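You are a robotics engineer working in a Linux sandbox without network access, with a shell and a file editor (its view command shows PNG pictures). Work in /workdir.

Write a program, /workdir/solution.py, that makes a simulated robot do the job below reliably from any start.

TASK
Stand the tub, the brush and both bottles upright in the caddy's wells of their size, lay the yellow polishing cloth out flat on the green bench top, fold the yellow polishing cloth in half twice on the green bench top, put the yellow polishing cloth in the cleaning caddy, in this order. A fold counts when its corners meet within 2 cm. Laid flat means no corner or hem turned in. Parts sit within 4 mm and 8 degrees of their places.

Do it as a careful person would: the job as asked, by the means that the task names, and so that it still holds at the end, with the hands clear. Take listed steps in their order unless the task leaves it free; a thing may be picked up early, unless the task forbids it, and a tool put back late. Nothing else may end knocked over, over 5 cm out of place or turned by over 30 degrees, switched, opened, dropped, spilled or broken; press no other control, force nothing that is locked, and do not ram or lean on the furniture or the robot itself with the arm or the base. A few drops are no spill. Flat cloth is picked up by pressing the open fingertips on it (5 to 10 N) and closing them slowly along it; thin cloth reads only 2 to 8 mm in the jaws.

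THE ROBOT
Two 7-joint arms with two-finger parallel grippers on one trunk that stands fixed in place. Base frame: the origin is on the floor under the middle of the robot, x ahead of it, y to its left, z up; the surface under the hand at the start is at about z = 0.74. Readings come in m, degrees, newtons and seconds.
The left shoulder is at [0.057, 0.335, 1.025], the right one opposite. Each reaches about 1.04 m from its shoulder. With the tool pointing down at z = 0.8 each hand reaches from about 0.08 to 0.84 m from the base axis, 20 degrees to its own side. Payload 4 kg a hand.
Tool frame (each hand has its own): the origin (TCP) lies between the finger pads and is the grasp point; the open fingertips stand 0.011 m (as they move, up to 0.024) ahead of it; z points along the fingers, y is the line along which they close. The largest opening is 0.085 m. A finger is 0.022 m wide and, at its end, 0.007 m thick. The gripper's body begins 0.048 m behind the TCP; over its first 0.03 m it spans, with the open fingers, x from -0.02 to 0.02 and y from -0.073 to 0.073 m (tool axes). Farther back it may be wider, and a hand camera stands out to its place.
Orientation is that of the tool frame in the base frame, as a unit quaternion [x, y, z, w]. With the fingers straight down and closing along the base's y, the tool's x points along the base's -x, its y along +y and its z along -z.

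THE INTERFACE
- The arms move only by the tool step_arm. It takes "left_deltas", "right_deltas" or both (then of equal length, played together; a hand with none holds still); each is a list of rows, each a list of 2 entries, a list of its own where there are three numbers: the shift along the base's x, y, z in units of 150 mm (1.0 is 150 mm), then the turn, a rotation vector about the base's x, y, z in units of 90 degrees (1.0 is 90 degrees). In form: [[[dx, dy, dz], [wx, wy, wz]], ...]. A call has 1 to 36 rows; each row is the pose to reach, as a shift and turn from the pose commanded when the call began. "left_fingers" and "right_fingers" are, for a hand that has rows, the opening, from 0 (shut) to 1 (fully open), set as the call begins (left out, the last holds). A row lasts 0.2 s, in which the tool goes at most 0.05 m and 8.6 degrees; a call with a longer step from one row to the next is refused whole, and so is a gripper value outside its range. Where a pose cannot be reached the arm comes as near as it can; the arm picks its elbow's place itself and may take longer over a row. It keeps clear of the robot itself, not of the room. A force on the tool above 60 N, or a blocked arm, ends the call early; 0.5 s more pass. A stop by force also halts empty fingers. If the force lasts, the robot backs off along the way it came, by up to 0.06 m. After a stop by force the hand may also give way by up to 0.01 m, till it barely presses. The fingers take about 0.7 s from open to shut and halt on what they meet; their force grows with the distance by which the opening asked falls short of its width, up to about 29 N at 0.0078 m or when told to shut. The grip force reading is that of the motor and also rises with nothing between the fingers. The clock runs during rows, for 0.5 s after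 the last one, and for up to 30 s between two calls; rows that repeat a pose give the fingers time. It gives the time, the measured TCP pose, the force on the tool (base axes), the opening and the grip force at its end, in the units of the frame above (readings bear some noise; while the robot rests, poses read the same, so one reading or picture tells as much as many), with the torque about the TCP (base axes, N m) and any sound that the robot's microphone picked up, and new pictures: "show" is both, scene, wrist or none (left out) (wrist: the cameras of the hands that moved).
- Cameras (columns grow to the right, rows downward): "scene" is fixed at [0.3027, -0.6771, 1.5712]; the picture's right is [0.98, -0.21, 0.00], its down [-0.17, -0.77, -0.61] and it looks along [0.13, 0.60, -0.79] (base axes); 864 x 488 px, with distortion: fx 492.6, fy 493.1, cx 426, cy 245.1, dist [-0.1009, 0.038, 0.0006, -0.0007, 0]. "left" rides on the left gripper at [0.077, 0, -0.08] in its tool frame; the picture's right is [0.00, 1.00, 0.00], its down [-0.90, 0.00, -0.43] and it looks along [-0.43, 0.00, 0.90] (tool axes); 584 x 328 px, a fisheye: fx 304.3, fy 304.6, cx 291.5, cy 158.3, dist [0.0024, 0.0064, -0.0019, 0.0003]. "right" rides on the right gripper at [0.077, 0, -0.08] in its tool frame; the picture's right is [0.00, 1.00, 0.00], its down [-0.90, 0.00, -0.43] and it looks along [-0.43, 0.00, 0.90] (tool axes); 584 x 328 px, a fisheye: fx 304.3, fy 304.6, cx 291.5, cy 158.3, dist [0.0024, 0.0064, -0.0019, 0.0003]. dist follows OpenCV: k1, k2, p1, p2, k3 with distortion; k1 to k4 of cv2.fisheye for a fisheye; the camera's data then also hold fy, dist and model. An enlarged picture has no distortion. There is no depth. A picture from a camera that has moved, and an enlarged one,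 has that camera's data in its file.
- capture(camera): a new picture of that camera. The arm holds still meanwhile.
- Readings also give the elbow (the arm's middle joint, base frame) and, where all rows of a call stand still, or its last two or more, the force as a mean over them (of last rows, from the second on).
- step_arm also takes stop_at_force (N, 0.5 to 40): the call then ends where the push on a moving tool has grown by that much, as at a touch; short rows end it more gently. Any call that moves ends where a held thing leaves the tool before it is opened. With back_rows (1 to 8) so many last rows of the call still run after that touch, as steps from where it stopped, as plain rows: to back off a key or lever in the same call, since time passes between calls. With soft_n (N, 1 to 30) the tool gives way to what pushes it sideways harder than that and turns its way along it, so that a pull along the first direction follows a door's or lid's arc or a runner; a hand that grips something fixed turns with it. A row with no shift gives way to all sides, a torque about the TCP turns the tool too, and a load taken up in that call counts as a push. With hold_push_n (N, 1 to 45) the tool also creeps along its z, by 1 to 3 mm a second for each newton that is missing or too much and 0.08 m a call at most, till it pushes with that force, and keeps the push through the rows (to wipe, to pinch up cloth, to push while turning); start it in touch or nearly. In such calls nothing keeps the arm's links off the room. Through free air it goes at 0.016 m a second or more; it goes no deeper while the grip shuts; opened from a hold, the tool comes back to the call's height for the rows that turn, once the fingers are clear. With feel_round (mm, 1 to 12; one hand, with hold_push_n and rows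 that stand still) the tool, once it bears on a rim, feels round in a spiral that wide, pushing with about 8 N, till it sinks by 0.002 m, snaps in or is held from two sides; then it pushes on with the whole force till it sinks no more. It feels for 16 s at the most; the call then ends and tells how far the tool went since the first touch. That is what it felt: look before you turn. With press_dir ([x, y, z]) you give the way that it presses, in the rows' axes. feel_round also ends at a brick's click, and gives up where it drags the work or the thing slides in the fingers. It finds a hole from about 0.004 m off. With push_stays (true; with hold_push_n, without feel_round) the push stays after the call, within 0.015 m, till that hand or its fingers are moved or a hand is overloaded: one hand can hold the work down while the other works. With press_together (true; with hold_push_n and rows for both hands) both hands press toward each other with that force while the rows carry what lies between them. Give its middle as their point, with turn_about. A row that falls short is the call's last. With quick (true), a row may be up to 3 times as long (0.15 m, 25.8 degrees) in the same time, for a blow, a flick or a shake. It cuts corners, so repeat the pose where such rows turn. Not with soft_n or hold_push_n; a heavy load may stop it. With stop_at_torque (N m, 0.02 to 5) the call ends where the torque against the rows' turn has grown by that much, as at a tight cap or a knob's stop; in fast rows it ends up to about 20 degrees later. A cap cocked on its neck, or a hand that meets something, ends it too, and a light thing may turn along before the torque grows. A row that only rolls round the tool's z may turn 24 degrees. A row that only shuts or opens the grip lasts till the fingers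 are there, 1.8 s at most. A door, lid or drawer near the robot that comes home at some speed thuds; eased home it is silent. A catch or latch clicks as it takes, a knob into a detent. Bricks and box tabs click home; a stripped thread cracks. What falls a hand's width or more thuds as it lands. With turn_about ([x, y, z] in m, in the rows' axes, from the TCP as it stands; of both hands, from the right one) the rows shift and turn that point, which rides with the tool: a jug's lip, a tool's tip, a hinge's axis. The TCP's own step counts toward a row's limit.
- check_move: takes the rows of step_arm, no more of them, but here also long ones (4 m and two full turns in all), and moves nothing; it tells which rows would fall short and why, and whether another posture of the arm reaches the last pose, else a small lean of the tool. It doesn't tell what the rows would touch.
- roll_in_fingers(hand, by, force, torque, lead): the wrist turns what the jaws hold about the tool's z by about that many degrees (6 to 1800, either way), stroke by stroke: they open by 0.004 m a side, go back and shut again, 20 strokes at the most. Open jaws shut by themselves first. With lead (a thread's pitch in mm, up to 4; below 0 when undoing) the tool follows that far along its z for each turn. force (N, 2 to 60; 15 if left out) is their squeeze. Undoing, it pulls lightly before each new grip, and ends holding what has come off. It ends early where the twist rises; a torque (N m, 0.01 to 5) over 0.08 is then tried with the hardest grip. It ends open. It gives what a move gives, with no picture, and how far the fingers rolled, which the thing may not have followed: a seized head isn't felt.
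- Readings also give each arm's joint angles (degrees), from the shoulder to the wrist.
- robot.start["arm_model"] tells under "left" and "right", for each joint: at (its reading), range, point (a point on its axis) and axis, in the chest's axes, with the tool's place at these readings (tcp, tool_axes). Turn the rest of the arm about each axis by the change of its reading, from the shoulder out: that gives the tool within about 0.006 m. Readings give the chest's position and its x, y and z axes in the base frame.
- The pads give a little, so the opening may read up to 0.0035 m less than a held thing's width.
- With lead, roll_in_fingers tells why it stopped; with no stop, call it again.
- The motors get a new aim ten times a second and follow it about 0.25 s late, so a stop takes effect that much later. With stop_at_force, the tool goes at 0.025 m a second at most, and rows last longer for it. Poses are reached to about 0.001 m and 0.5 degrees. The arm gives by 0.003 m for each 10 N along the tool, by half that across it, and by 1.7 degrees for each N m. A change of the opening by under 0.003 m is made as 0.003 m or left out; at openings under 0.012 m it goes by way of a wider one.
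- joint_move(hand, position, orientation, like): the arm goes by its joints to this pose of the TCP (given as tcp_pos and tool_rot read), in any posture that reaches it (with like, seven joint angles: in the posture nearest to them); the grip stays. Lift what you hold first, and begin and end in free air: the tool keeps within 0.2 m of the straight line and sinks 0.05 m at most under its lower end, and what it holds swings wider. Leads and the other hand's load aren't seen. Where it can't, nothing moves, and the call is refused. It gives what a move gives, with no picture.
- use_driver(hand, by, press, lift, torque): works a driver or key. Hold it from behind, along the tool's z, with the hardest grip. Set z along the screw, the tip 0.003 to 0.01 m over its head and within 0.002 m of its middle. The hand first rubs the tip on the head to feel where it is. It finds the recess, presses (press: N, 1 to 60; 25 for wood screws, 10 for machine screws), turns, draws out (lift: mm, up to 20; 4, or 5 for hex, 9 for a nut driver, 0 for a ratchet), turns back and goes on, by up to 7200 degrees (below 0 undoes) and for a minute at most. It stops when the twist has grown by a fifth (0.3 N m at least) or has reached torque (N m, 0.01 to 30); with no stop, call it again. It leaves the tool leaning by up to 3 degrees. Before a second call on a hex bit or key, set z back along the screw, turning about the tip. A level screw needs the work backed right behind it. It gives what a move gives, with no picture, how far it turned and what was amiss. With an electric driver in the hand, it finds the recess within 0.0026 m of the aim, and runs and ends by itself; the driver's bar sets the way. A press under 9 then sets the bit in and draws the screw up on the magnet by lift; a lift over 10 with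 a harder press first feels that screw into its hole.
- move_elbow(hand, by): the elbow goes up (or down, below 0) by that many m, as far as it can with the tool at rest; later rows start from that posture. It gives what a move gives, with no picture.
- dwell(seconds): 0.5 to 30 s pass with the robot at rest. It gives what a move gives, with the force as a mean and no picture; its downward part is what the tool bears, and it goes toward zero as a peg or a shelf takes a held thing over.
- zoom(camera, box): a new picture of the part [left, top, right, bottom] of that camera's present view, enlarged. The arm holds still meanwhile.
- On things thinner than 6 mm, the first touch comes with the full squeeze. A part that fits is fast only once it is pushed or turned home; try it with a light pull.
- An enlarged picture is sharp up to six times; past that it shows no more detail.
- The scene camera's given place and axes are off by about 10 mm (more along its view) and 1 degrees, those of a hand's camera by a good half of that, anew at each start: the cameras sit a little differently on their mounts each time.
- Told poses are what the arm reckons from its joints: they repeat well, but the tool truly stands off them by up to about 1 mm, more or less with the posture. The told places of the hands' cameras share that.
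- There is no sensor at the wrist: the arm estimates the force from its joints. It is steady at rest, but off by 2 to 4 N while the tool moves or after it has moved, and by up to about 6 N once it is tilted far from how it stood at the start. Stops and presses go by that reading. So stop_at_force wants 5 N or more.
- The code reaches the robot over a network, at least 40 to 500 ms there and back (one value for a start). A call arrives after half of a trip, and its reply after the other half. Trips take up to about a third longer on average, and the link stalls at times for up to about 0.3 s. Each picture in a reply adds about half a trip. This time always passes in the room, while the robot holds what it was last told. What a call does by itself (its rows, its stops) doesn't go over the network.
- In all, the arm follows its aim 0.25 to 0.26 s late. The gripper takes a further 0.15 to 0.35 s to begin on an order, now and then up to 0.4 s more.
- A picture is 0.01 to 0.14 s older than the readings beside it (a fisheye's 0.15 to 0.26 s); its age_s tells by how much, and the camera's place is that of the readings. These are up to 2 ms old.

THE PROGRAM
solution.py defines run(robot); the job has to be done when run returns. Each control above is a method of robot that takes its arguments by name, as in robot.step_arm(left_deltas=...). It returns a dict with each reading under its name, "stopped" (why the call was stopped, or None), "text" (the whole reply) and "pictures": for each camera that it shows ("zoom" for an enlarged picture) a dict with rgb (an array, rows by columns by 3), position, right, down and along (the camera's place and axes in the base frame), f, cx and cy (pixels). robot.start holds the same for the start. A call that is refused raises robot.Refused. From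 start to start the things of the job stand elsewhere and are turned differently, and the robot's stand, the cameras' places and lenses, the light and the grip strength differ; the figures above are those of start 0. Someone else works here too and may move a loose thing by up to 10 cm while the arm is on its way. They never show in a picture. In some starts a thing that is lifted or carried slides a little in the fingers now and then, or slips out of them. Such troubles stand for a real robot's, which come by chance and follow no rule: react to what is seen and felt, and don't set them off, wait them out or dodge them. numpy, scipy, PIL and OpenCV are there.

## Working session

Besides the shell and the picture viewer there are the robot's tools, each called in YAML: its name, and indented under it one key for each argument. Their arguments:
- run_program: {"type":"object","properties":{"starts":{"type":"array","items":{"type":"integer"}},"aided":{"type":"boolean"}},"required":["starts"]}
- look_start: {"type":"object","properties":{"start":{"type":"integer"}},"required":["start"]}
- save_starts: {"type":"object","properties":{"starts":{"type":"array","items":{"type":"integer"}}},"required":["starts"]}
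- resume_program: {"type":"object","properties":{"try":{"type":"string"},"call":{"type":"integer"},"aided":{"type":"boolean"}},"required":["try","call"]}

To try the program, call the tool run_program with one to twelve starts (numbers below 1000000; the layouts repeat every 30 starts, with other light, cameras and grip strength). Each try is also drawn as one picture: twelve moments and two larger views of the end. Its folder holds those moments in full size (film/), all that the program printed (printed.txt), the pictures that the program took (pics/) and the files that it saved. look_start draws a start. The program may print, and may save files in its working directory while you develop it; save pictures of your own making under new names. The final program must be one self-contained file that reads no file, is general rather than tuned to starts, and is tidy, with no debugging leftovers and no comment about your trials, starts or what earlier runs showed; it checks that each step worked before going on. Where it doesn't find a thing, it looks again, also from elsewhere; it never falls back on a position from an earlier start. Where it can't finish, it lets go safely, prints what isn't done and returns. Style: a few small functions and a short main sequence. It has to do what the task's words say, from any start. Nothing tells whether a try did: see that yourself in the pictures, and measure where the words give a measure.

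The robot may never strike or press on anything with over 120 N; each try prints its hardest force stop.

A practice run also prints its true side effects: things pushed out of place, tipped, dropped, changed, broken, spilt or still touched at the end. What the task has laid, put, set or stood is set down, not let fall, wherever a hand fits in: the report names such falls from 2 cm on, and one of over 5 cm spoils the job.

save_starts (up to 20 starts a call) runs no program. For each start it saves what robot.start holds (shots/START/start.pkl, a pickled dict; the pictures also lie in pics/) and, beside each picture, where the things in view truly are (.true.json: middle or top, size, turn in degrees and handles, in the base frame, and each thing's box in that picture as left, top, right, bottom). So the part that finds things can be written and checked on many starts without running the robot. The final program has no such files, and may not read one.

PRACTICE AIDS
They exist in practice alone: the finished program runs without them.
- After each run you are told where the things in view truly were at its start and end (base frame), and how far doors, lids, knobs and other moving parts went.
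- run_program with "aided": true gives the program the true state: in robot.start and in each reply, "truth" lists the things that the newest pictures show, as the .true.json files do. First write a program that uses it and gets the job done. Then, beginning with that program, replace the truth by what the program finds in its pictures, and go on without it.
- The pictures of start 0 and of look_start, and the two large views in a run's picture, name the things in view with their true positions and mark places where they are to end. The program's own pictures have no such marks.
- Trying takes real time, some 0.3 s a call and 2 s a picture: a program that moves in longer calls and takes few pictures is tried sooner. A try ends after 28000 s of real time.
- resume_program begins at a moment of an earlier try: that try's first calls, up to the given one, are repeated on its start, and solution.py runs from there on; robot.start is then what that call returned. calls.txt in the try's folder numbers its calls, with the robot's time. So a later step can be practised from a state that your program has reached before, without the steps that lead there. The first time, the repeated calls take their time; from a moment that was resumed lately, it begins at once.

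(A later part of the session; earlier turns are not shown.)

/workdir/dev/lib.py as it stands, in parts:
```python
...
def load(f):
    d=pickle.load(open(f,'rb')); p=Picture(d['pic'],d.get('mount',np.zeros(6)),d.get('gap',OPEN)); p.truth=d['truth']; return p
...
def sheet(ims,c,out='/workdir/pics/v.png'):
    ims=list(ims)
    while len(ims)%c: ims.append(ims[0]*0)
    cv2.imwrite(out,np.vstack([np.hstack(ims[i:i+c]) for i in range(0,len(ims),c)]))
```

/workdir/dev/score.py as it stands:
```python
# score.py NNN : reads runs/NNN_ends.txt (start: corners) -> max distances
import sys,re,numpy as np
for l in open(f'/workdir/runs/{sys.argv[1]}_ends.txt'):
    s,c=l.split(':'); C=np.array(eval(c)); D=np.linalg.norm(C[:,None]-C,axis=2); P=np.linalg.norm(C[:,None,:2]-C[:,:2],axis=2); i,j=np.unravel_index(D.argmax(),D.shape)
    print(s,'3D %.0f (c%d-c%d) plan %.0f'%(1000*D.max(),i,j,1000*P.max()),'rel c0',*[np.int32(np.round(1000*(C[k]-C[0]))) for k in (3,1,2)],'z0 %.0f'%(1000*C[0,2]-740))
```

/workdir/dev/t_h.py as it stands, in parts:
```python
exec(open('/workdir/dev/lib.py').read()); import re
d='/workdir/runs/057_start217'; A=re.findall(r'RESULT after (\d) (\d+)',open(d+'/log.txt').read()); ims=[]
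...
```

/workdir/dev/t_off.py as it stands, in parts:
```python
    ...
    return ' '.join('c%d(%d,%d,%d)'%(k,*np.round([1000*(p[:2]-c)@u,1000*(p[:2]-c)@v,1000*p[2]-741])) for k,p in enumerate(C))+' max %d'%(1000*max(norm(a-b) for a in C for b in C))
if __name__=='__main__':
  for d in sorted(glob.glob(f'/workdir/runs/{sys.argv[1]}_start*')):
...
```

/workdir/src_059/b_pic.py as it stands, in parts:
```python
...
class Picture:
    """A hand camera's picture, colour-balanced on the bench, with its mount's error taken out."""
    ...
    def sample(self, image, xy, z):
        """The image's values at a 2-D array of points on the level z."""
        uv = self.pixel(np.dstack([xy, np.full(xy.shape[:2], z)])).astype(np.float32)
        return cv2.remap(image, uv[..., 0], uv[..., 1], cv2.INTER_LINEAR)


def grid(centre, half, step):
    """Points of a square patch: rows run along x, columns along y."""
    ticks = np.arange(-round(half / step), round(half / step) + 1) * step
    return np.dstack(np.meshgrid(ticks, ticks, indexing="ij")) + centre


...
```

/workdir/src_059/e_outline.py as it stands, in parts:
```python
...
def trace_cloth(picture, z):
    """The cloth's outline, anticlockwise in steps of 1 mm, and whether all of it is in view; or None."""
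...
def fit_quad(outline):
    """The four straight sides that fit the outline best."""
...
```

```bash
cd /workdir && cat > runs/059_ends.txt <<'E'
300:[[0.639, 0.05, 0.756], [0.638, 0.053, 0.762], [0.639, 0.056, 0.766], [0.637, 0.055, 0.753]]
302:[[0.59, 0.059, 0.752], [0.589, 0.062, 0.76], [0.583, 0.058, 0.76], [0.583, 0.062, 0.748]]
303:[[0.654, 0.141, 0.769], [0.653, 0.152, 0.779], [0.652, 0.143, 0.771], [0.656, 0.147, 0.766]]
305:[[0.657, 0.143, 0.772], [0.653, 0.15, 0.78], [0.653, 0.142, 0.771], [0.658, 0.147, 0.772]]
307:[[0.541, 0.136, 0.763], [0.541, 0.139, 0.773], [0.538, 0.142, 0.772], [0.545, 0.138, 0.76]]
308:[[0.702, 0.122, 0.759], [0.701, 0.121, 0.764], [0.698, 0.117, 0.758], [0.703, 0.132, 0.759]]
311:[[0.658, 0.174, 0.756], [0.653, 0.174, 0.765], [0.657, 0.179, 0.77], [0.657, 0.182, 0.754]]
312:[[0.544, 0.162, 0.755], [0.544, 0.161, 0.759], [0.543, 0.162, 0.761], [0.544, 0.166, 0.753]]
318:[[0.597, 0.159, 0.771], [0.593, 0.162, 0.78], [0.596, 0.152, 0.768], [0.593, 0.184, 0.785]]
322:[[0.556, 0.128, 0.764], [0.55, 0.132, 0.775], [0.551, 0.133, 0.765], [0.557, 0.134, 0.764]]
324:[[0.642, 0.026, 0.776], [0.641, 0.026, 0.778], [0.643, 0.019, 0.766], [0.644, 0.029, 0.774]]
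327:[[0.547, 0.076, 0.753], [0.555, 0.077, 0.773], [0.553, 0.075, 0.77], [0.546, 0.068, 0.751]]
E
python3 dev/score.py 059; ls runs/059_start318/pics | tail -24 | tr '\n' ' '; cat dev/lib.py
```

```text
300 3D 13 (c2-c3) plan 6 rel c0 [-2  5 -3] [-1  3  6] [ 0  6 10] z0 16
302 3D 13 (c1-c3) plan 8 rel c0 [-7  3 -4] [-1  3  8] [-7 -1  8] z0 12
303 3D 15 (c0-c1) plan 11 rel c0 [ 2  6 -3] [-1 11 10] [-2  2  2] z0 29
305 3D 12 (c1-c2) plan 8 rel c0 [1 4 0] [-4  7  8] [-4 -1 -1] z0 32
307 3D 14 (c2-c3) plan 8 rel c0 [ 4  2 -3] [ 0  3 10] [-3  6  9] z0 23
308 3D 16 (c2-c3) plan 16 rel c0 [ 1 10  0] [-1 -1  5] [-4 -5 -1] z0 19
311 3D 16 (c2-c3) plan 9 rel c0 [-1  8 -2] [-5  0  9] [-1  5 14] z0 16
312 3D 9 (c2-c3) plan 5 rel c0 [ 0  4 -2] [ 0 -1  4] [-1  0  6] z0 15
318 3D 36 (c2-c3) plan 32 rel c0 [-4 25 14] [-4  3  9] [-1 -7 -3] z0 31
322 3D 13 (c1-c3) plan 7 rel c0 [1 6 0] [-6  4 11] [-5  5  1] z0 24
324 3D 14 (c1-c2) plan 10 rel c0 [ 2  3 -2] [-1  0  2] [  1  -7 -10] z0 36
327 3D 25 (c1-c3) plan 13 rel c0 [-1 -8 -2] [ 8  1 20] [ 6 -1 17] z0 13
152_right.json 152_right.png 155_right.json 155_right.png 171_right.json 171_right.png 186_right.json 186_right.png 189_right.json 189_right.png 196_right.json 196_right.png 208_right.json 208_right.png 211_right.json 211_right.png 214_left.json 214_left.png 230_right.json 230_right.png 235_left.json 235_left.png 237_left.json 237_left.png import pickle,glob,sys,os,builtins
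exec(''.join(open(f).read() for f in sorted(glob.glob('/workdir/src/[a-z]_*.py'))))
np.set_printoptions(precision=4,suppress=True,linewidth=200)
def load(f):
    d=pickle.load(open(f,'rb')); p=Picture(d['pic'],d.get('mount',np.zeros(6)),d.get('gap',OPEN)); p.truth=d['truth']; return p
def true(p,name,key='centre'):
    t=[t for t in p.truth or [] if name in t['name'] and key in t]; return np.array(t[0][key]) if t else None
def sheet(ims,c,out='/workdir/pics/v.png'):
    ims=list(ims)
    while len(ims)%c: ims.append(ims[0]*0)
    cv2.imwrite(out,np.vstack([np.hstack(ims[i:i+c]) for i in range(0,len(ims),c)]))
```

View /workdir/runs/059_start318/film.png

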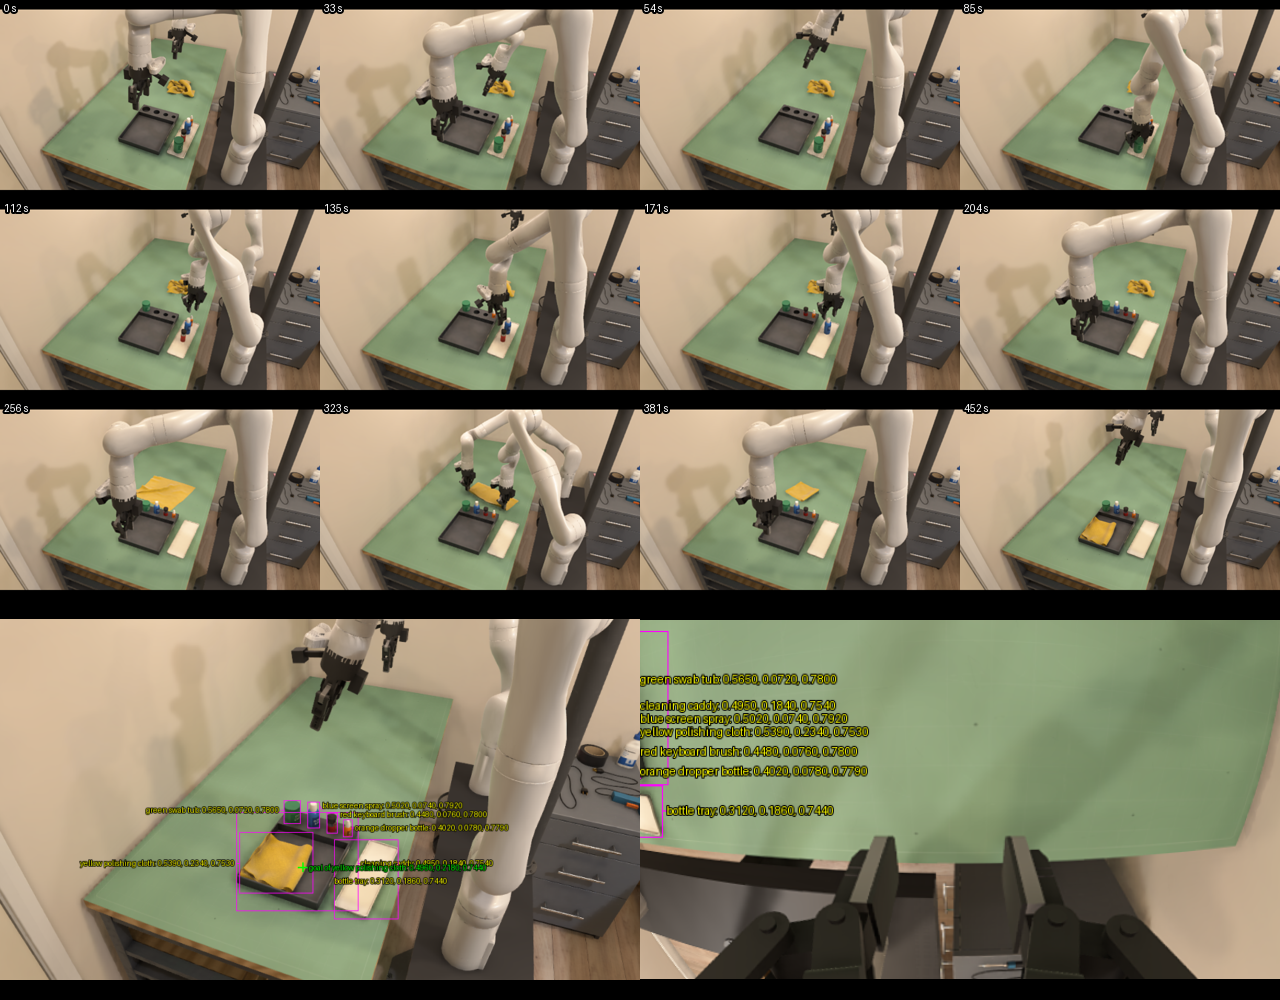

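```bash
cd /workdir && cat runs/059_start318/pics/237_left.json | head -c 700; echo; cat > dev/t_fin.py <<'E'
# t_fin.py run starts n -> last n distinct program pictures of final-build runs, rectified round the cloth
exec(open('/workdir/dev/lib.py').read()); import json
def loadp(f):
    j=json.load(open(f[:-4]+'.json')); raw={k:(np.array(v) if isinstance(v,list) else v) for k,v in j.items()}; raw['rgb']=cv2.imread(f)[:,:,::-1].copy(); return Picture(raw)
if __name__=='__main__':
  ims=[]; idx=list(map(int,sys.argv[3].split(','))); W=int(sys.argv[4]) if len(sys.argv)>4 else 300
  for s in sys.argv[2].split(','):
    F=sorted(glob.glob(f'/workdir/runs/{sys.argv[1]}_start{s}/pics/*.png'))
    for i in idx:
        p=loadp(F[i]); t=trace_cloth(p,.746); o=t[0]; c=(o.min(0)+o.max(0))/2; half=max(.12,np.ptp(o,axis=0).max()/2+.02); st=2*half/W
        g=grid(c,half,st)[::-1,::-1]; im=cv2.resize(np.uint8(np.clip(p.sample(p.rgb,g,.746),0,255))[:,:,::-1],(W,W)); q=fit_quad(o)
        cv2.putText(im,f'{s} {os.path.basename(F[i])[:-4]}',(4,14),0,.5,(0,0,255),1); cv2.putText(im,f'{np.int32(q.sides*1000)} {np.int32(q.flaws*1000)}',(4,W-6),0,.42,(255,255,255),1); ims.append(im)
  sheet(ims,int(sys.argv[5]) if len(sys.argv)>5 else len(idx))
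E
python3 dev/t_fin.py 059 318,327,312 -10,-9,-7,-5,-2 360; awk '{print $1,$2,$4}' runs/059_start308/calls.txt | sed -n 1,140p | tr '\n' ';' | cut -c1-200; cat runs/059_start308/printed.txt; ls runs/059_start308/pics/*.png | xargs -n1 basename | tr '\n' ' '
```

```text
{"position": [0.4955, 0.1839, 1.2598], "right": [-0.005, -1.0, 0.0029], "down": [-0.9904, 0.0054, 0.138], "along": [-0.138, -0.0022, -0.9904], "f": 304.3, "cx": 291.5, "cy": 158.3, "fy": 304.6, "dist": [0.0024, 0.0064, -0.0019, 0.0003], "model": "fisheye", "age_s": 0.195}
1 6.9 joint_move;2 14.1 joint_move;3 19.1 step_arm;4 19.6 capture;5 23.1 step_arm;6 23.7 capture;7 28.7 step_arm;8 29.2 capture;9 34.3 step_arm;10 35.0 capture;11 40.0 step_arm;12 40.5 capture;13 42.5
Trying again: stopped in row 5 (left hand): the held thing left the tool; the commanded pose is now the measured one
The items stand in their wells and the folded cloth lies in the caddy.
000_left.png 000_right.png 000_scene.png 006_right.png 009_right.png 012_right.png 015_right.png 018_right.png 023_left.png 026_left.png 029_left.png 032_left.png 035_left.png 038_left.png 040_left.png 043_left.png 052_left.png 060_left.png 063_left.png 065_left.png 074_left.png 081_left.png 084_left.png 086_left.png 095_left.png 102_left.png 105_left.png 107_left.png 117_left.png 120_left.png 123_left.png 125_left.png 127_left.png 135_left.png 142_left.png 145_left.png 149_right.png 153_right.png 155_right.png 176_right.png 179_right.png 182_right.png 198_right.png 213_right.png 215_right.png 223_right.png 234_right.png 237_right.png 241_left.png 256_right.png 261_left.png 263_left.png 
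```

View /workdir/pics/v.png

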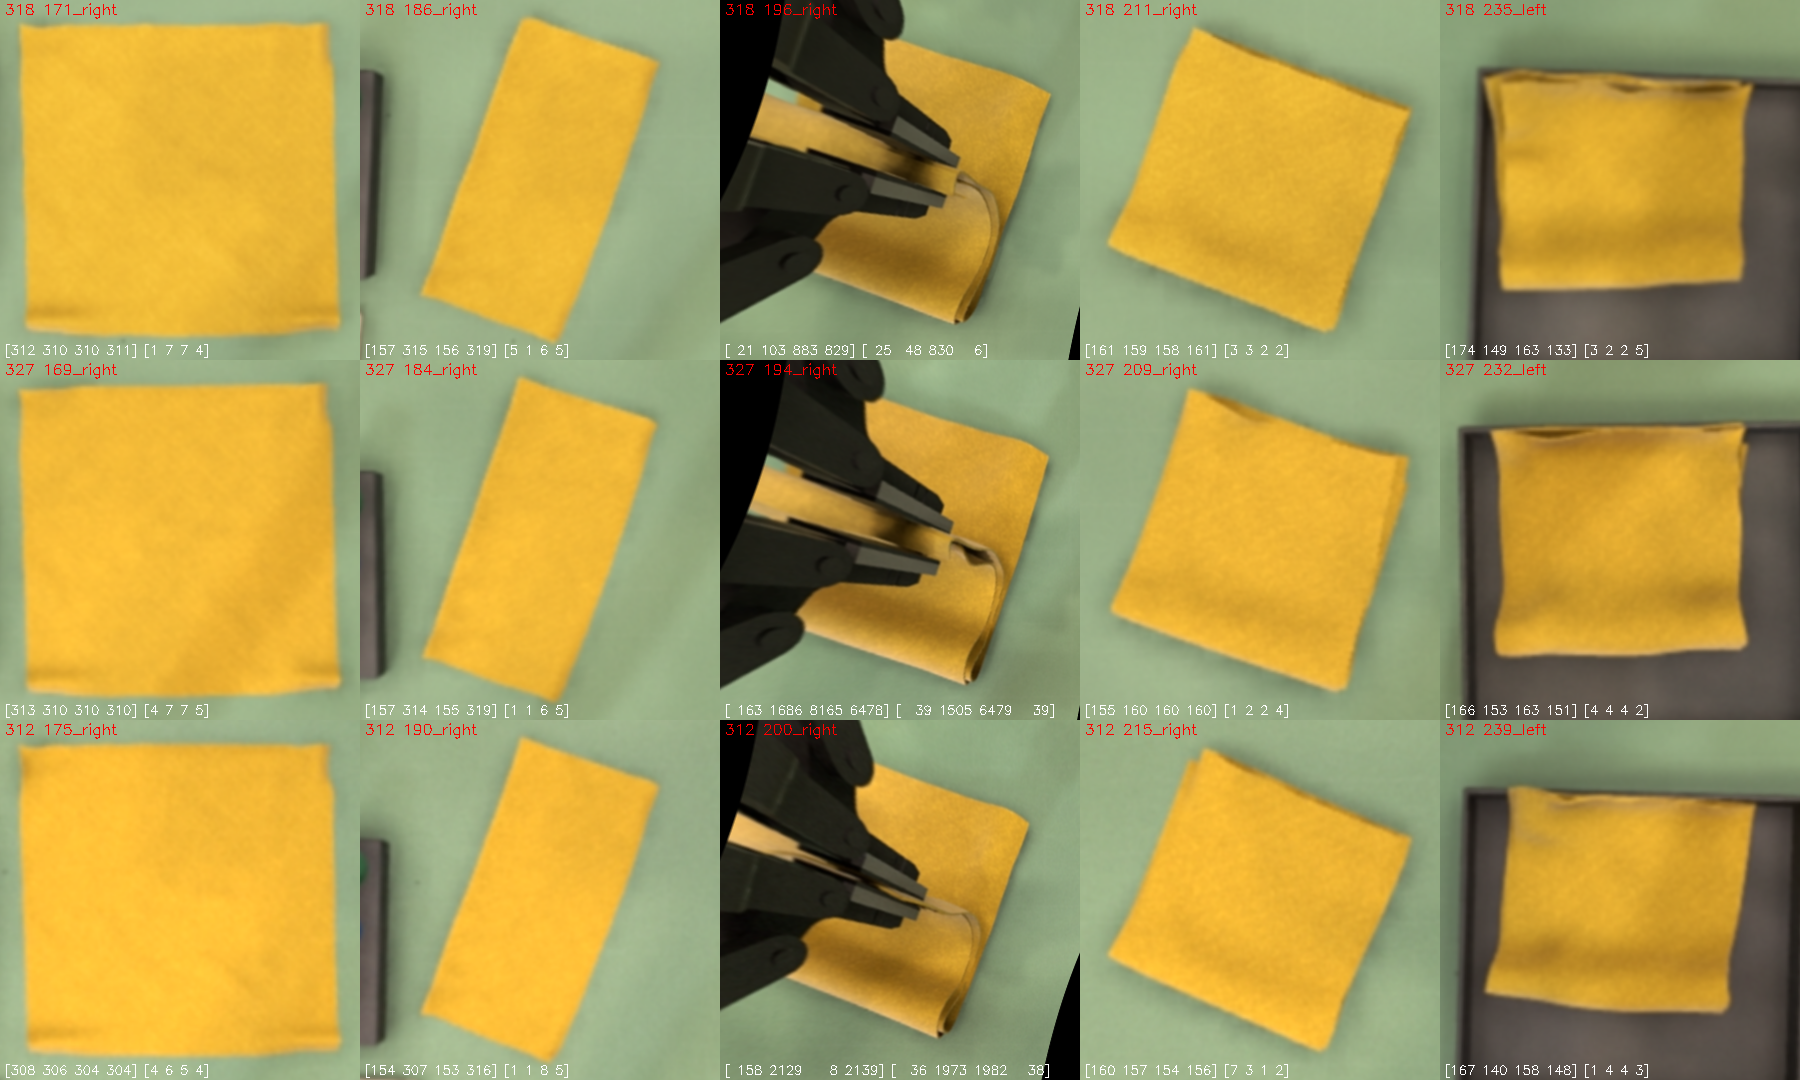

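View /workdir/runs/059_start308/film.png

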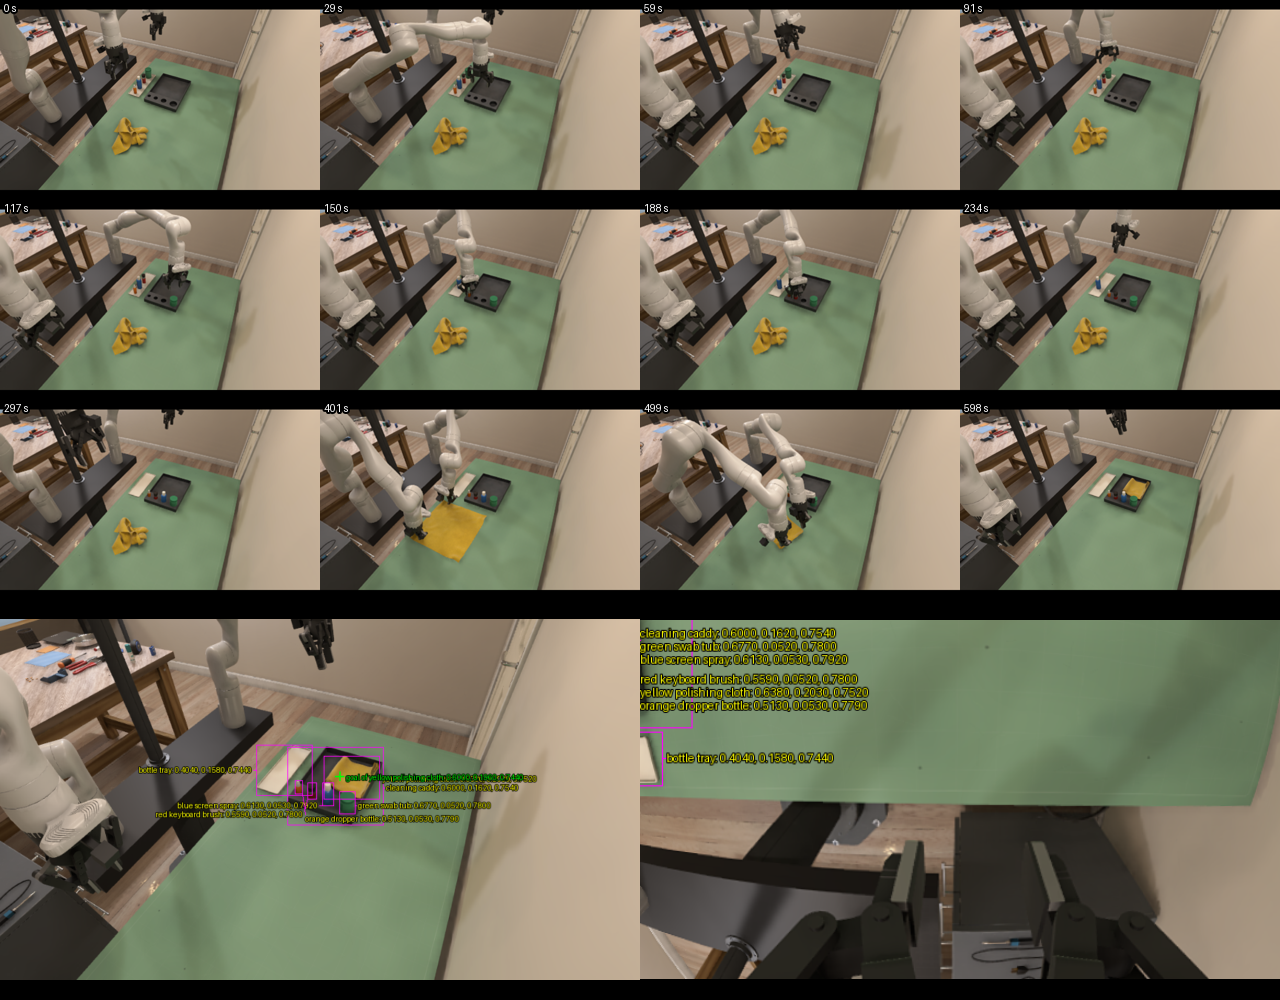

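```bash
cd /workdir && cmp solution.py final_059.py && echo same && cat src/f_cloth.py src/z_main.py
```

```text
same
# ---------------------------------------------------------------- handling cloth

def free_spot(picture, near):
    """Middle of the free stretch of bench, right of the caddy, that the cloth is worked on."""
    points = grid(np.array([0.5, -0.1]), 0.6, 0.005)
    other = picture.clear * (1 - picture.mask("bench")) * (1 - cv2.dilate(np.uint8(cloth_mask(picture)), np.ones((13, 13))))
    other = cv2.morphologyEx(picture.sample(np.float32(other), points, BENCH), cv2.MORPH_OPEN, np.ones((3, 3)))
    free = (cv2.dilate(other, np.ones((81, 83))) < 0.5) & (points[..., 0] > 0.488) & (points[..., 1] < -0.06)
    return points[peak(points @ [-3, 1] - 9 * ~free)] if free.any() else near


def survey(rig, closest, z):
    """With the hands clear, the outline of the whole cloth from right above it. Also finds the free spot anew."""
    around, distance = rig.spot, 0.58
    rig.rise()
    for look in range(4):
        hand = HANDS[int(around[1] < 0.05)]
        rig.park(OTHER[hand])
        rig.swing(hand, viewpoint(hand, around, distance))
        outline, whole = search(rig, hand, around, lambda picture: trace_cloth(picture, z), "cloth", distance)
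        if look == 0:
            rig.spot = free_spot(rig.picture, rig.spot)
        centre = (outline.min(axis=0) + outline.max(axis=0)) / 2
        if whole and norm(centre - around) < 0.08 and distance <= closest:
            break
        around, distance = centre, closest if whole else 0.6
        closest = max(closest, distance) if look else closest
    return outline


def grip(hand, xy, heading, period=None, pitch=0):
    """A pose on the bench with both fingertips level; with a period, at the equivalent heading that is easiest."""
    return reachable(hand, pose(xy, BENCH, nearest(heading, easy_heading(hand, xy), period) if period else heading, pitch), True)


def raised(q, z):
    """The grip with the fingertips' lowest edge this much higher."""
    return q + (z + 0.011 * abs(np.sin(np.radians(q[4])))) * UP


def sight_corner(rig, expected, within):
    """Where the right camera sees the corner that is expected about there."""
    traced = trace_cloth(rig.look("right"), BENCH + 0.003)
    places = [corner.place for corner in find_corners(traced[0])] if traced else []
    print("RESULT   aim", [np.int32(1000 * (place - expected)).tolist() for place in places if norm(place - expected) < .06])  # DEV
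    return next((place for place in places if norm(place - expected) < within), expected)


def aimed(rig, grips, corner):
    """The grips, set right by a close look at the corner that the right hand is to take."""
    rig.move({hand: [q + 0.16 * UP, q + 0.065 * UP] for hand, q in grips.items()}, gap=0.042, wait=2)
    error = np.r_[sight_corner(rig, corner, 0.012) - corner, 0, 0, 0, 0]
    return {hand: q + error for hand, q in grips.items()}


def pinch(rig, grips, gap=0.04, pushes=(7,), thickness=0.0045, aside=None, shut=0.0):
    """Press the open fingertips on the cloth with each push in turn, shut them along it and lift the pleats a little.

    With `aside`, each hand comes down so far off its place and slides in, under any fold that overhangs it.
    """
    down = {hand: raised(q, thickness - 0.013 * (gap / OPEN) ** 2.6) for hand, q in grips.items()}
    off = {hand: q + np.r_[aside[hand], 0.003, 0, 0, 0] for hand, q in down.items()} if aside else down
    rig.move({hand: [q + min(rig.pose[hand][2] - q[2], 0.16) * UP, q + 0.02 * UP, q] for hand, q in off.items()}, gap=gap, step=0.045)
    if aside:
        rig.move({hand: [q + 0.003 * UP, q] for hand, q in down.items()}, step=0.008)
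    if any(norm(rig.pose[hand][:2] - q[:2]) > 0.006 for hand, q in down.items()):
        raise Trouble("a hand did not reach the cloth")
    for push in pushes:
        rig.shift(grips, hold_push_n=push, press_dir=[0, 0, -1], wait=3)
    for _ in range(2):          # a pleat that buckles can end the call early
        with suppress(Trouble):
            rig.shift(grips, hold_push_n=push, press_dir=[0, 0, -1], gap=shut)
            break
    with suppress(Trouble):
        rig.shift(grips, [0, 0, 0.012], gap=shut)
    print("RESULT   pinched", [rig.gap(hand) for hand in grips])  # DEV
    if min(rig.gap(hand) for hand in grips) < 0.001:
        raise Trouble("a pinch took no cloth")


def middle(rig):
    return (rig.pose["left"][:2] + rig.pose["right"][:2]) / 2


def carry(rig, way, line=None, slack=0.0, **options):
    """Take the point between the hands through (x, y, z, lean along x, lean along y).

    On the way to the second point the hands wheel round it, till the left lies toward the azimuth `line`.
    """
    arm = rig.pose["left"][:2] - middle(rig)
    turn = 0 if line is None else nearest(line - azimuth(arm), 0, 360)
    way = [np.r_[point, np.zeros(5 - len(point)), turn * (k > 0)] for k, point in enumerate(way)]
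    if turn:
        way[1:2] = np.linspace(way[0], way[1], int(abs(turn) // 12) + 2)[1:]
    rig.move({hand: [leaned(pose(p[:2] + side * (norm(arm) - slack / 2) * unit(azimuth(arm) + p[5]), p[2],
                                 rig.pose[hand][3] + p[5]), p[3:5]) for p in way]
              for hand, side in SIDES.items()}, **options)


def drag(rig, end, toward, hang, travel, leans, height, sidle=0.0, **options):
    """Lay hanging cloth down by drawing it over the bench, while the fingers trail by the first and last lean.

    With `sidle` it touches down so far to the right of its line, which draws the creased right corner open.
    """
    profile = ((0, hang + 0.05), (0, hang + 0.012), (0.3, hang - 0.012), (0.5, 0.8 * hang),
               (0.8, hang / 4 + height / 2), (0.94, height + 0.008), (1, height))
    carry(rig, [(*(end - toward * travel * (1 - part) - [0, sidle * max(1 - 2 * part, 0)]), BENCH + z, *(-toward * np.interp(part, [0.3, 0.9], leans)))
                for part, z in profile], **options)


def trail(rig, hand):
    """Let the cloth hang from this hand alone, and lay it lengthwise across the free spot."""
    rig.shift([OTHER[hand]], gap=0.04)
    rig.park(OTHER[hand])
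    start, end, held = rig.spot - [0.14, 0], rig.spot + [0.17, 0], rig.pose[hand]
    heading = nearest(90, easy_heading(hand, end))
    high = [leaned(q, 30 * direction(q[:2] - SHOULDER[hand][:2])) for q in (pose(held[:2], 1.2, held[3]), pose(start, 1.2, heading))]
    rig.move({hand: [*high, pose(end, BENCH + 0.02, heading)]})
    rig.shift([hand], gap=0.04)
    rig.drawn = 1


def let_go(rig):
    """After a mishap, lay down any cloth that is still held, and open the hands."""
    for hand in HANDS[::-1]:
        if 0.0005 < rig.gap(hand) < 0.018 and rig.pose[hand][2] > BENCH + 0.045:
            with suppress(Trouble):
                trail(rig, hand)
    with suppress(Trouble):
        rig.shift(HANDS, gap=0.04)


# ---------------------------------------------------------------- spreading

# Pinches at a corner: place along and inside the hem that is to hang between the hands, heading from it, pitch and cost.
CORNER_GRIPS = {"left": ((0.014, 0.0095, 270, 5, 0), (0.014, 0.0095, 90, 0, 0.0012),
                         (0.0095, 0.0155, 0, 0, 0.0016), (0.0095, 0.0155, 180, 0, 0.0018)),
                "right": ((0.028, 0.015, -90, 0, 0), (0.028, 0.015, 90, 0, 0.0018))}


def hand_points(q):
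    return tcp(q) + rotation(q).apply([(0, 0.055, -0.07), (0, 0, -0.07), (0, -0.055, -0.07), (0.077, 0, -0.09)])


def feasible(rig, grips):
    """Whether the arms reach these grips, with the hands clear of each other and of the caddy."""
    points = [hand_points(q) for q in grips.values()]
    return (all(norm(a[:, None] - b).min() > 0.069 for a, b in combinations(points, 2))
            and np.vstack(points)[:, 1].max() < rig.spot[1] + 0.2
            and all(abs(q[4]) < 35 and abs(q[3] - easy_heading(hand, q[:2])) < 155 and in_reach(hand, q) for hand, q in grips.items()))


def cheapest(rig, options):
    """Of options (cost, grips, ...), the cheapest that is feasible, without its cost; or None."""
    return next((option[1:] for option in sorted(options, key=lambda option: option[0]) if feasible(rig, option[1])), None)


def corner_grips(hand, corner):
    """Pinches at the corner: their cost, their pose, and the heading at which the hem points to the other hand."""
    hem = azimuth(corner.inward) - 45
    for along, inside, skew, pitch, cost in CORNER_GRIPS[hand]:
        q = grip(hand, corner.place + along * unit(hem) + inside * unit(hem + 90), hem + skew, 360, pitch)
        yield cost + 1e-4 * abs(q[4]), q, nearest(skew - 90 * SIDES[hand], q[3], 360)


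def best_corners(rig, outline):
    """Grips on the two neatest corners that may end one hem, the headings to hang them at, and the corners; or None."""
    options = []
    for a, b in combinations(sorted(find_corners(outline), key=lambda corner: -corner.place @ unit(65)), 2):
        length = norm(a.place - b.place)
        cost = a.flaw + b.flaw + 0.02 * length + 0.1 * (length < 0.11) + 0.002 * (a.place[1] - b.place[1] < 0.4 * length)
        for pair in product(corner_grips("left", a), corner_grips("right", b)):
            costs, grips, headings = zip(*pair)
            options.append((cost + sum(costs), *(dict(zip(HANDS, both)) for both in (grips, headings, (a, b)))))
    return cheapest(rig, options)


def best_hem(rig, outline):
    """If the cloth is mostly open, grips on a whole straight hem, best the one that trailed last, and the way to draw it."""
    if cv2.contourArea(np.float32(outline)) < 0.62 * SIDE ** 2:
        return None
    options = []
    for a, b in permutations(find_corners(outline), 2):
        along, length = direction(a.place - b.place), norm(a.place - b.place)
        path = abs(nearest(a.index - b.index, 0, len(outline))) * 0.001
        way = np.sign(across(along) @ (a.inward + b.inward))
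        inward = way * across(along)
        if SIDE - 0.04 < length and path < min(1.08 * length, SIDE + 0.02) and along[1] > -0.3 and inward[0] * rig.drawn > -0.5:
            for inset in (0.014, 0.029, 0.044):
                grips = {"left": grip("left", a.place - inset * along + 0.013 * inward, azimuth(along) - 180, 360),
                         "right": grip("right", b.place + 0.016 * along + 0.013 * inward, azimuth(along), 360)}
                options.append((inset / 4 - length - inward[0] * rig.drawn / 30 - along[1] / 100, grips, way))
    return cheapest(rig, options)


def skim(rig, by, lean=(0, 0)):
    """Move both hands along the bench, just over the cloth."""
    z = BENCH + 0.0055 + 0.02 * np.sin(np.radians(norm(lean)))
    rig.move({hand: reachable(hand, leaned(pose(q[:2] + by, z, q[3]), lean), True) for hand, q in rig.pose.items()}, step=0.01)


def lay_out(rig, centre, way, hang, lean):
    """Lay the hanging cloth down round a place, drawing it away from the robot (way 1) or toward it (-1), and let go."""
    toward = np.array([way, 0])
    end = centre + toward * (SIDE / 2 - 0.012)
    drag(rig, end, toward, hang, abs(end[0] - np.clip(end[0] - 0.4 * way, 0.22, 0.74)), (30 * (way < 0), -lean), 0.022, 0.08 * (way < 0))
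    skim(rig, -0.004 * toward, lean * toward)
    rig.shift(HANDS, gap=0.04, wait=1)
    rig.drawn = way


def fetch(rig, outline):
    """Take the cloth's top layer with one hand, well clear of the caddy's walls and items, and trail it across the free spot."""
    locate_caddy(rig)
    inside = outline + 0.025 * direction(outline.mean(axis=0) - outline)
    local = rig.caddy.local(inside)
    clear = inside[((np.abs(local) - CADDY / 2).max(axis=1) > 0.07) | (np.abs(local - COMPARTMENT).max(axis=1) < 0.05)]
    if not len(clear):
        raise Trouble("there is no safe place to take the cloth")
    xy = clear[np.random.choice(np.argsort(norm(clear - rig.spot))[:len(clear) // 2 + 1])]
    hand = HANDS[int(xy[1] < 0)]
    rig.park(OTHER[hand])
    pinch(rig, {hand: grip(hand, xy, rig.caddy.turn + 90, 180)}, 0.028, thickness=0.007)
    trail(rig, hand)


def stretch(rig, span):
    """Draw the hands that far apart, or till the cloth is taut. Returns half their distance."""
    arm = rig.pose["left"][:2] - middle(rig)
    by = np.r_[max(span / 2 - norm(arm), 0) * direction(arm), 0, 0, 0, 0]
    rig.move({hand: rig.pose[hand] + side * by for hand, side in SIDES.items()}, step=0.005, stop_at_force=6)
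    return norm(rig.pose["left"][:2] - middle(rig))


def shake_out(rig, plan):
    """Lift the cloth by two corners, draw them apart and lay it down."""
    grips, headings, corners = plan
    pinch(rig, aimed(rig, grips, corners["right"].place), aside={hand: -0.018 * corner.inward for hand, corner in corners.items()})
    carry(rig, [(*middle(rig), 0.9), (*rig.spot, 1.1)])
    half = stretch(rig, 0.21) - 0.005
    rig.move({hand: pose(rig.spot + [0, side * half], 1.1, np.clip(headings[hand], *easy_heading(hand, rig.spot) + [-125, 125]))
              for hand, side in SIDES.items()})
    stretch(rig, 0.24)
    lay_out(rig, rig.spot - [0, 0.02], 1, 0.25, 0)
    skim(rig, (0.045, 0))


def draw_flat(rig, plan):
    """Lift the cloth by one hem and lay it down with that hem leading."""
    grips, way = plan
    pinch(rig, grips)
    carry(rig, [(*middle(rig), 0.9), (*rig.spot, 1.1)], 90, slack=0.002)
    lay_out(rig, rig.spot, way, 0.28, 15)
    rig.shift(HANDS, [0, 0, 0.04], step=0.015)


# ---------------------------------------------------------------- folding and stowing

SPINE = 70                      # the way that the first fold comes to face


def fold_once(rig, quad):
    """Lift the cloth by its middle line, so that the halves hang together, and lay them down."""
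    left, right = quad.facing(90).reshape(2, 2, 2).mean(axis=1)
    along = direction(right - left)
    pinch(rig, {"left": grip("left", left + 0.0155 * along, azimuth(along)),
                "right": grip("right", right - 0.0155 * along, azimuth(along))})
    toward, end, top = unit(SPINE), rig.spot + [0.015, 0.095], BENCH + 0.19
    carry(rig, [(*middle(rig), top), (*(end - 0.26 * toward), top, *(-20 * toward))], SPINE + 90, slack=0.002, step=0.025, wait=2)
    drag(rig, end, toward, 0.14, 0.26, (20, 0), 0.014, step=0.02)
    rig.shift(HANDS, gap=0.025)
    rig.move({hand: np.r_[q[:3] - rotation(q).apply([0, 0, 0.07]), q[3:]] for hand, q in rig.pose.items()}, step=0.02)


def near_end(quad, depth, inset):
    """Grips side by side, so deep in the folded cloth's near end, and the way from there to its far end."""
    far, left, right, _ = quad.facing(SPINE)
    toward = direction(far - left)
    centre, arm = (left + right) / 2 + depth * toward, (across(toward) @ (left - right) / 2 - inset) * across(toward)
    return {hand: grip(hand, centre + side * arm, azimuth(toward) + 90 * side) for hand, side in SIDES.items()}, toward


def stroke(rig, hem, toward):
    """With shut fingers, brush the pleats that were left standing over and down to the hem."""
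    def along(*way):
        return {hand: [raised(grip(hand, hem + by * toward + (0.072 * side - 0.7 * min(by + 0.045, 0)) * across(toward), rig.pose[hand][3]), z)
                       for by, z in way] for hand, side in SIDES.items()}

    rig.move(along((-0.105, 0.05)), gap=0, wait=2)
    rig.move(along((-0.095, 0.014), (-0.045, 0.013), (-0.018, 0.0105), (0, 0.0085), (0.003, 0.0075), (0.003, 0.003), (0.003, 0.003),
                   (0.003, 0.05)), step=0.008)


def fold_again(rig, quad):
    """Take both layers at the strip's near end and turn them over onto its far end."""
    grips, toward = near_end(quad, 0.0163, 0.017)
    near, far = quad.facing(SPINE)[2:]
    pinch(rig, {hand: leaned(q, 4 * toward) for hand, q in aimed(rig, grips, near).items()}, 0.042, (7, 12), 0.005)
    arc = ((0.024, 0.054), (0.072, 0.09), (0.144, 0.09), (0.204, 0.054))
    carry(rig, [(*(middle(rig) + by * toward), BENCH + z) for by, z in arc], step=0.02, wait=1)
    tail = 0.0415 - 0.6 * rig.gap("right")  # of cloth in the jaws; a tight pleat holds more than a loose one
    right = sight_corner(rig, far - 0.017 * toward, 0.03) - tail * toward + 0.017 * across(toward)
    end = middle(rig) + right - rig.pose["right"][:2]
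    carry(rig, [(*end, BENCH + 0.02)], step=0.02)
    rig.shift(HANDS, gap=0.06, wait=2)
    rig.shift(HANDS, [0, 0, 0.045], step=0.015, wait=2)
    stroke(rig, end + 0.044 * toward, toward)


def over_caddy(rig, along, z, aside):
    """A point for carry over the compartment, leaning aside so and ahead as much as the right arm needs."""
    xy, far = rig.caddy.place(along, 0.046), unit(rig.caddy.turn)
    right = pose(xy - norm(rig.pose["right"][:2] - middle(rig)) * across(far), BENCH + z)
    leans = [ahead * far + aside * across(far) for ahead in range(50)]
    return np.r_[xy, right[2], next((lean for lean in leans if in_reach("right", leaned(right, lean))), leans[-1])]


def stow(rig, quad):
    """Take the cloth by its last fold and draw it into the compartment over the far wall, which combs the layers even."""
    locate_caddy(rig)
    pinch(rig, near_end(quad, 0.0295, 0.018)[0], 0.07, (14,), 0.009, shut=0.005)
    way = [over_caddy(rig, *point) for point in ((0.125, 0.23, 8), (0.15, 0.18, 8), (0.15, 0.126, 8), (0.09, 0.11, 8),
                                                 (0.044, 0.06, 0), (0.02, 0.026, -8), (0.012, 0.014, -8))]
    way[-1][2] += 0.02 * np.sin(np.radians(way[-1][3]))
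    carry(rig, [(*middle(rig), way[0][2]), *way[:2]], rig.caddy.turn + 90, step=0.03, wait=2)
    carry(rig, way[2:], step=0.015)
    rig.look("right")  # DEV
    rig.shift(HANDS, gap=0.04, wait=2)
    rig.shift(HANDS, [0, 0, 0.016], step=0.01)
    rig.shift(HANDS, [*(-0.05 * unit(rig.caddy.turn)), 0], step=0.01)


# ---------------------------------------------------------------- the cloth from heap to caddy

def rectangle(outline, short, long, within):
    """The outline's quad if it is a neat rectangle of that size, which turned-in corners or uneven layers spoil."""
    quad = fit_quad(outline)
    errors = np.sort(quad.sides) - [short, short, long, long] - 0.003  # blur widens the outline
    return quad if max(*np.abs(errors), *quad.flaws) < within else None


def is_stowed(rig, outline):
    locate_caddy(rig)
    print("RESULT   in caddy", *(np.int32(f(rig.caddy.local(outline) - COMPARTMENT, axis=0) * 1000) for f in (np.min, np.max)))  # DEV
    return np.abs(rig.caddy.local(outline) - COMPARTMENT).max() < 0.125 and fit_quad(outline).sides.max() < SIDE / 2 + 0.05


def plan_steps(rig, outline, smooth, last):
    """The steps from heap to caddy, up to the one after the last, each with its plan; None where the cloth is not ready for it."""
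    steps = [(fetch, outline), (shake_out, best_corners(rig, outline) if last < 3 else None), (draw_flat, best_hem(rig, outline))]
    if smooth:
        steps += [(fold_once, rectangle(outline, SIDE, SIDE, 0.013)), (fold_again, rectangle(outline, SIDE / 2, SIDE, 0.015)),
                  (stow, rectangle(outline, SIDE / 2, SIDE / 2, 0.016))]
    return steps[:last + 2]


def stow_cloth(rig):
    """Look at the cloth after each step; go on if the step worked, and else go back as far as need be."""
    last, repeats = 0, -1
    for turns_left in range(17, 0, -1):
        try:
            z = BENCH + (0.003, 0.003, 0.003, 0.006, 0.008, 0.012)[last]
            outline = survey(rig, 0.58 if last < 4 else 0.36, z)
            smooth = is_smooth(rig.picture, outline, z)
            quad = fit_quad(outline); print("RESULT after", last, rig.robot.n, np.int32(quad.sides * 1000), np.int32(quad.flaws * 1000), rig.robot.cloth())  # DEV
            if last == 5 and smooth and is_stowed(rig, outline):
                return
            steps = plan_steps(rig, outline, smooth, last)
            stage = max((k for k, (_, plan) in enumerate(steps) if plan is not None and (k != last or repeats < 2)), default=0)
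            if turns_left <= 6 - stage:
                break
            last, repeats = stage, (repeats + 1) * (stage == last)
            step, plan = steps[stage]
            step(rig, plan)
        except (Trouble, rig.robot.Refused) as trouble:
            print("Trying again:", trouble)
            let_go(rig)
    raise Trouble("the cloth's steps kept failing")


# ---------------------------------------------------------------- the job

def run(robot):
    rig = Rig(robot)
    to_do = ["standing the items in their wells", "laying out, folding and stowing the cloth"]
    try:
        for hand in HANDS:
            rig.park(hand)
        for hand in HANDS[::-1]:
            calibrate(rig, hand)
        stow_items(rig)
        to_do.pop(0)
        stow_cloth(rig)
        print("The items stand in their wells and the folded cloth lies in the caddy.")
    except (Trouble, robot.Refused) as trouble:
        print(f"Not done: {'; '.join(to_do)} ({trouble}).")
    with suppress(Trouble, robot.Refused):
        let_go(rig)
        rig.rise()
```

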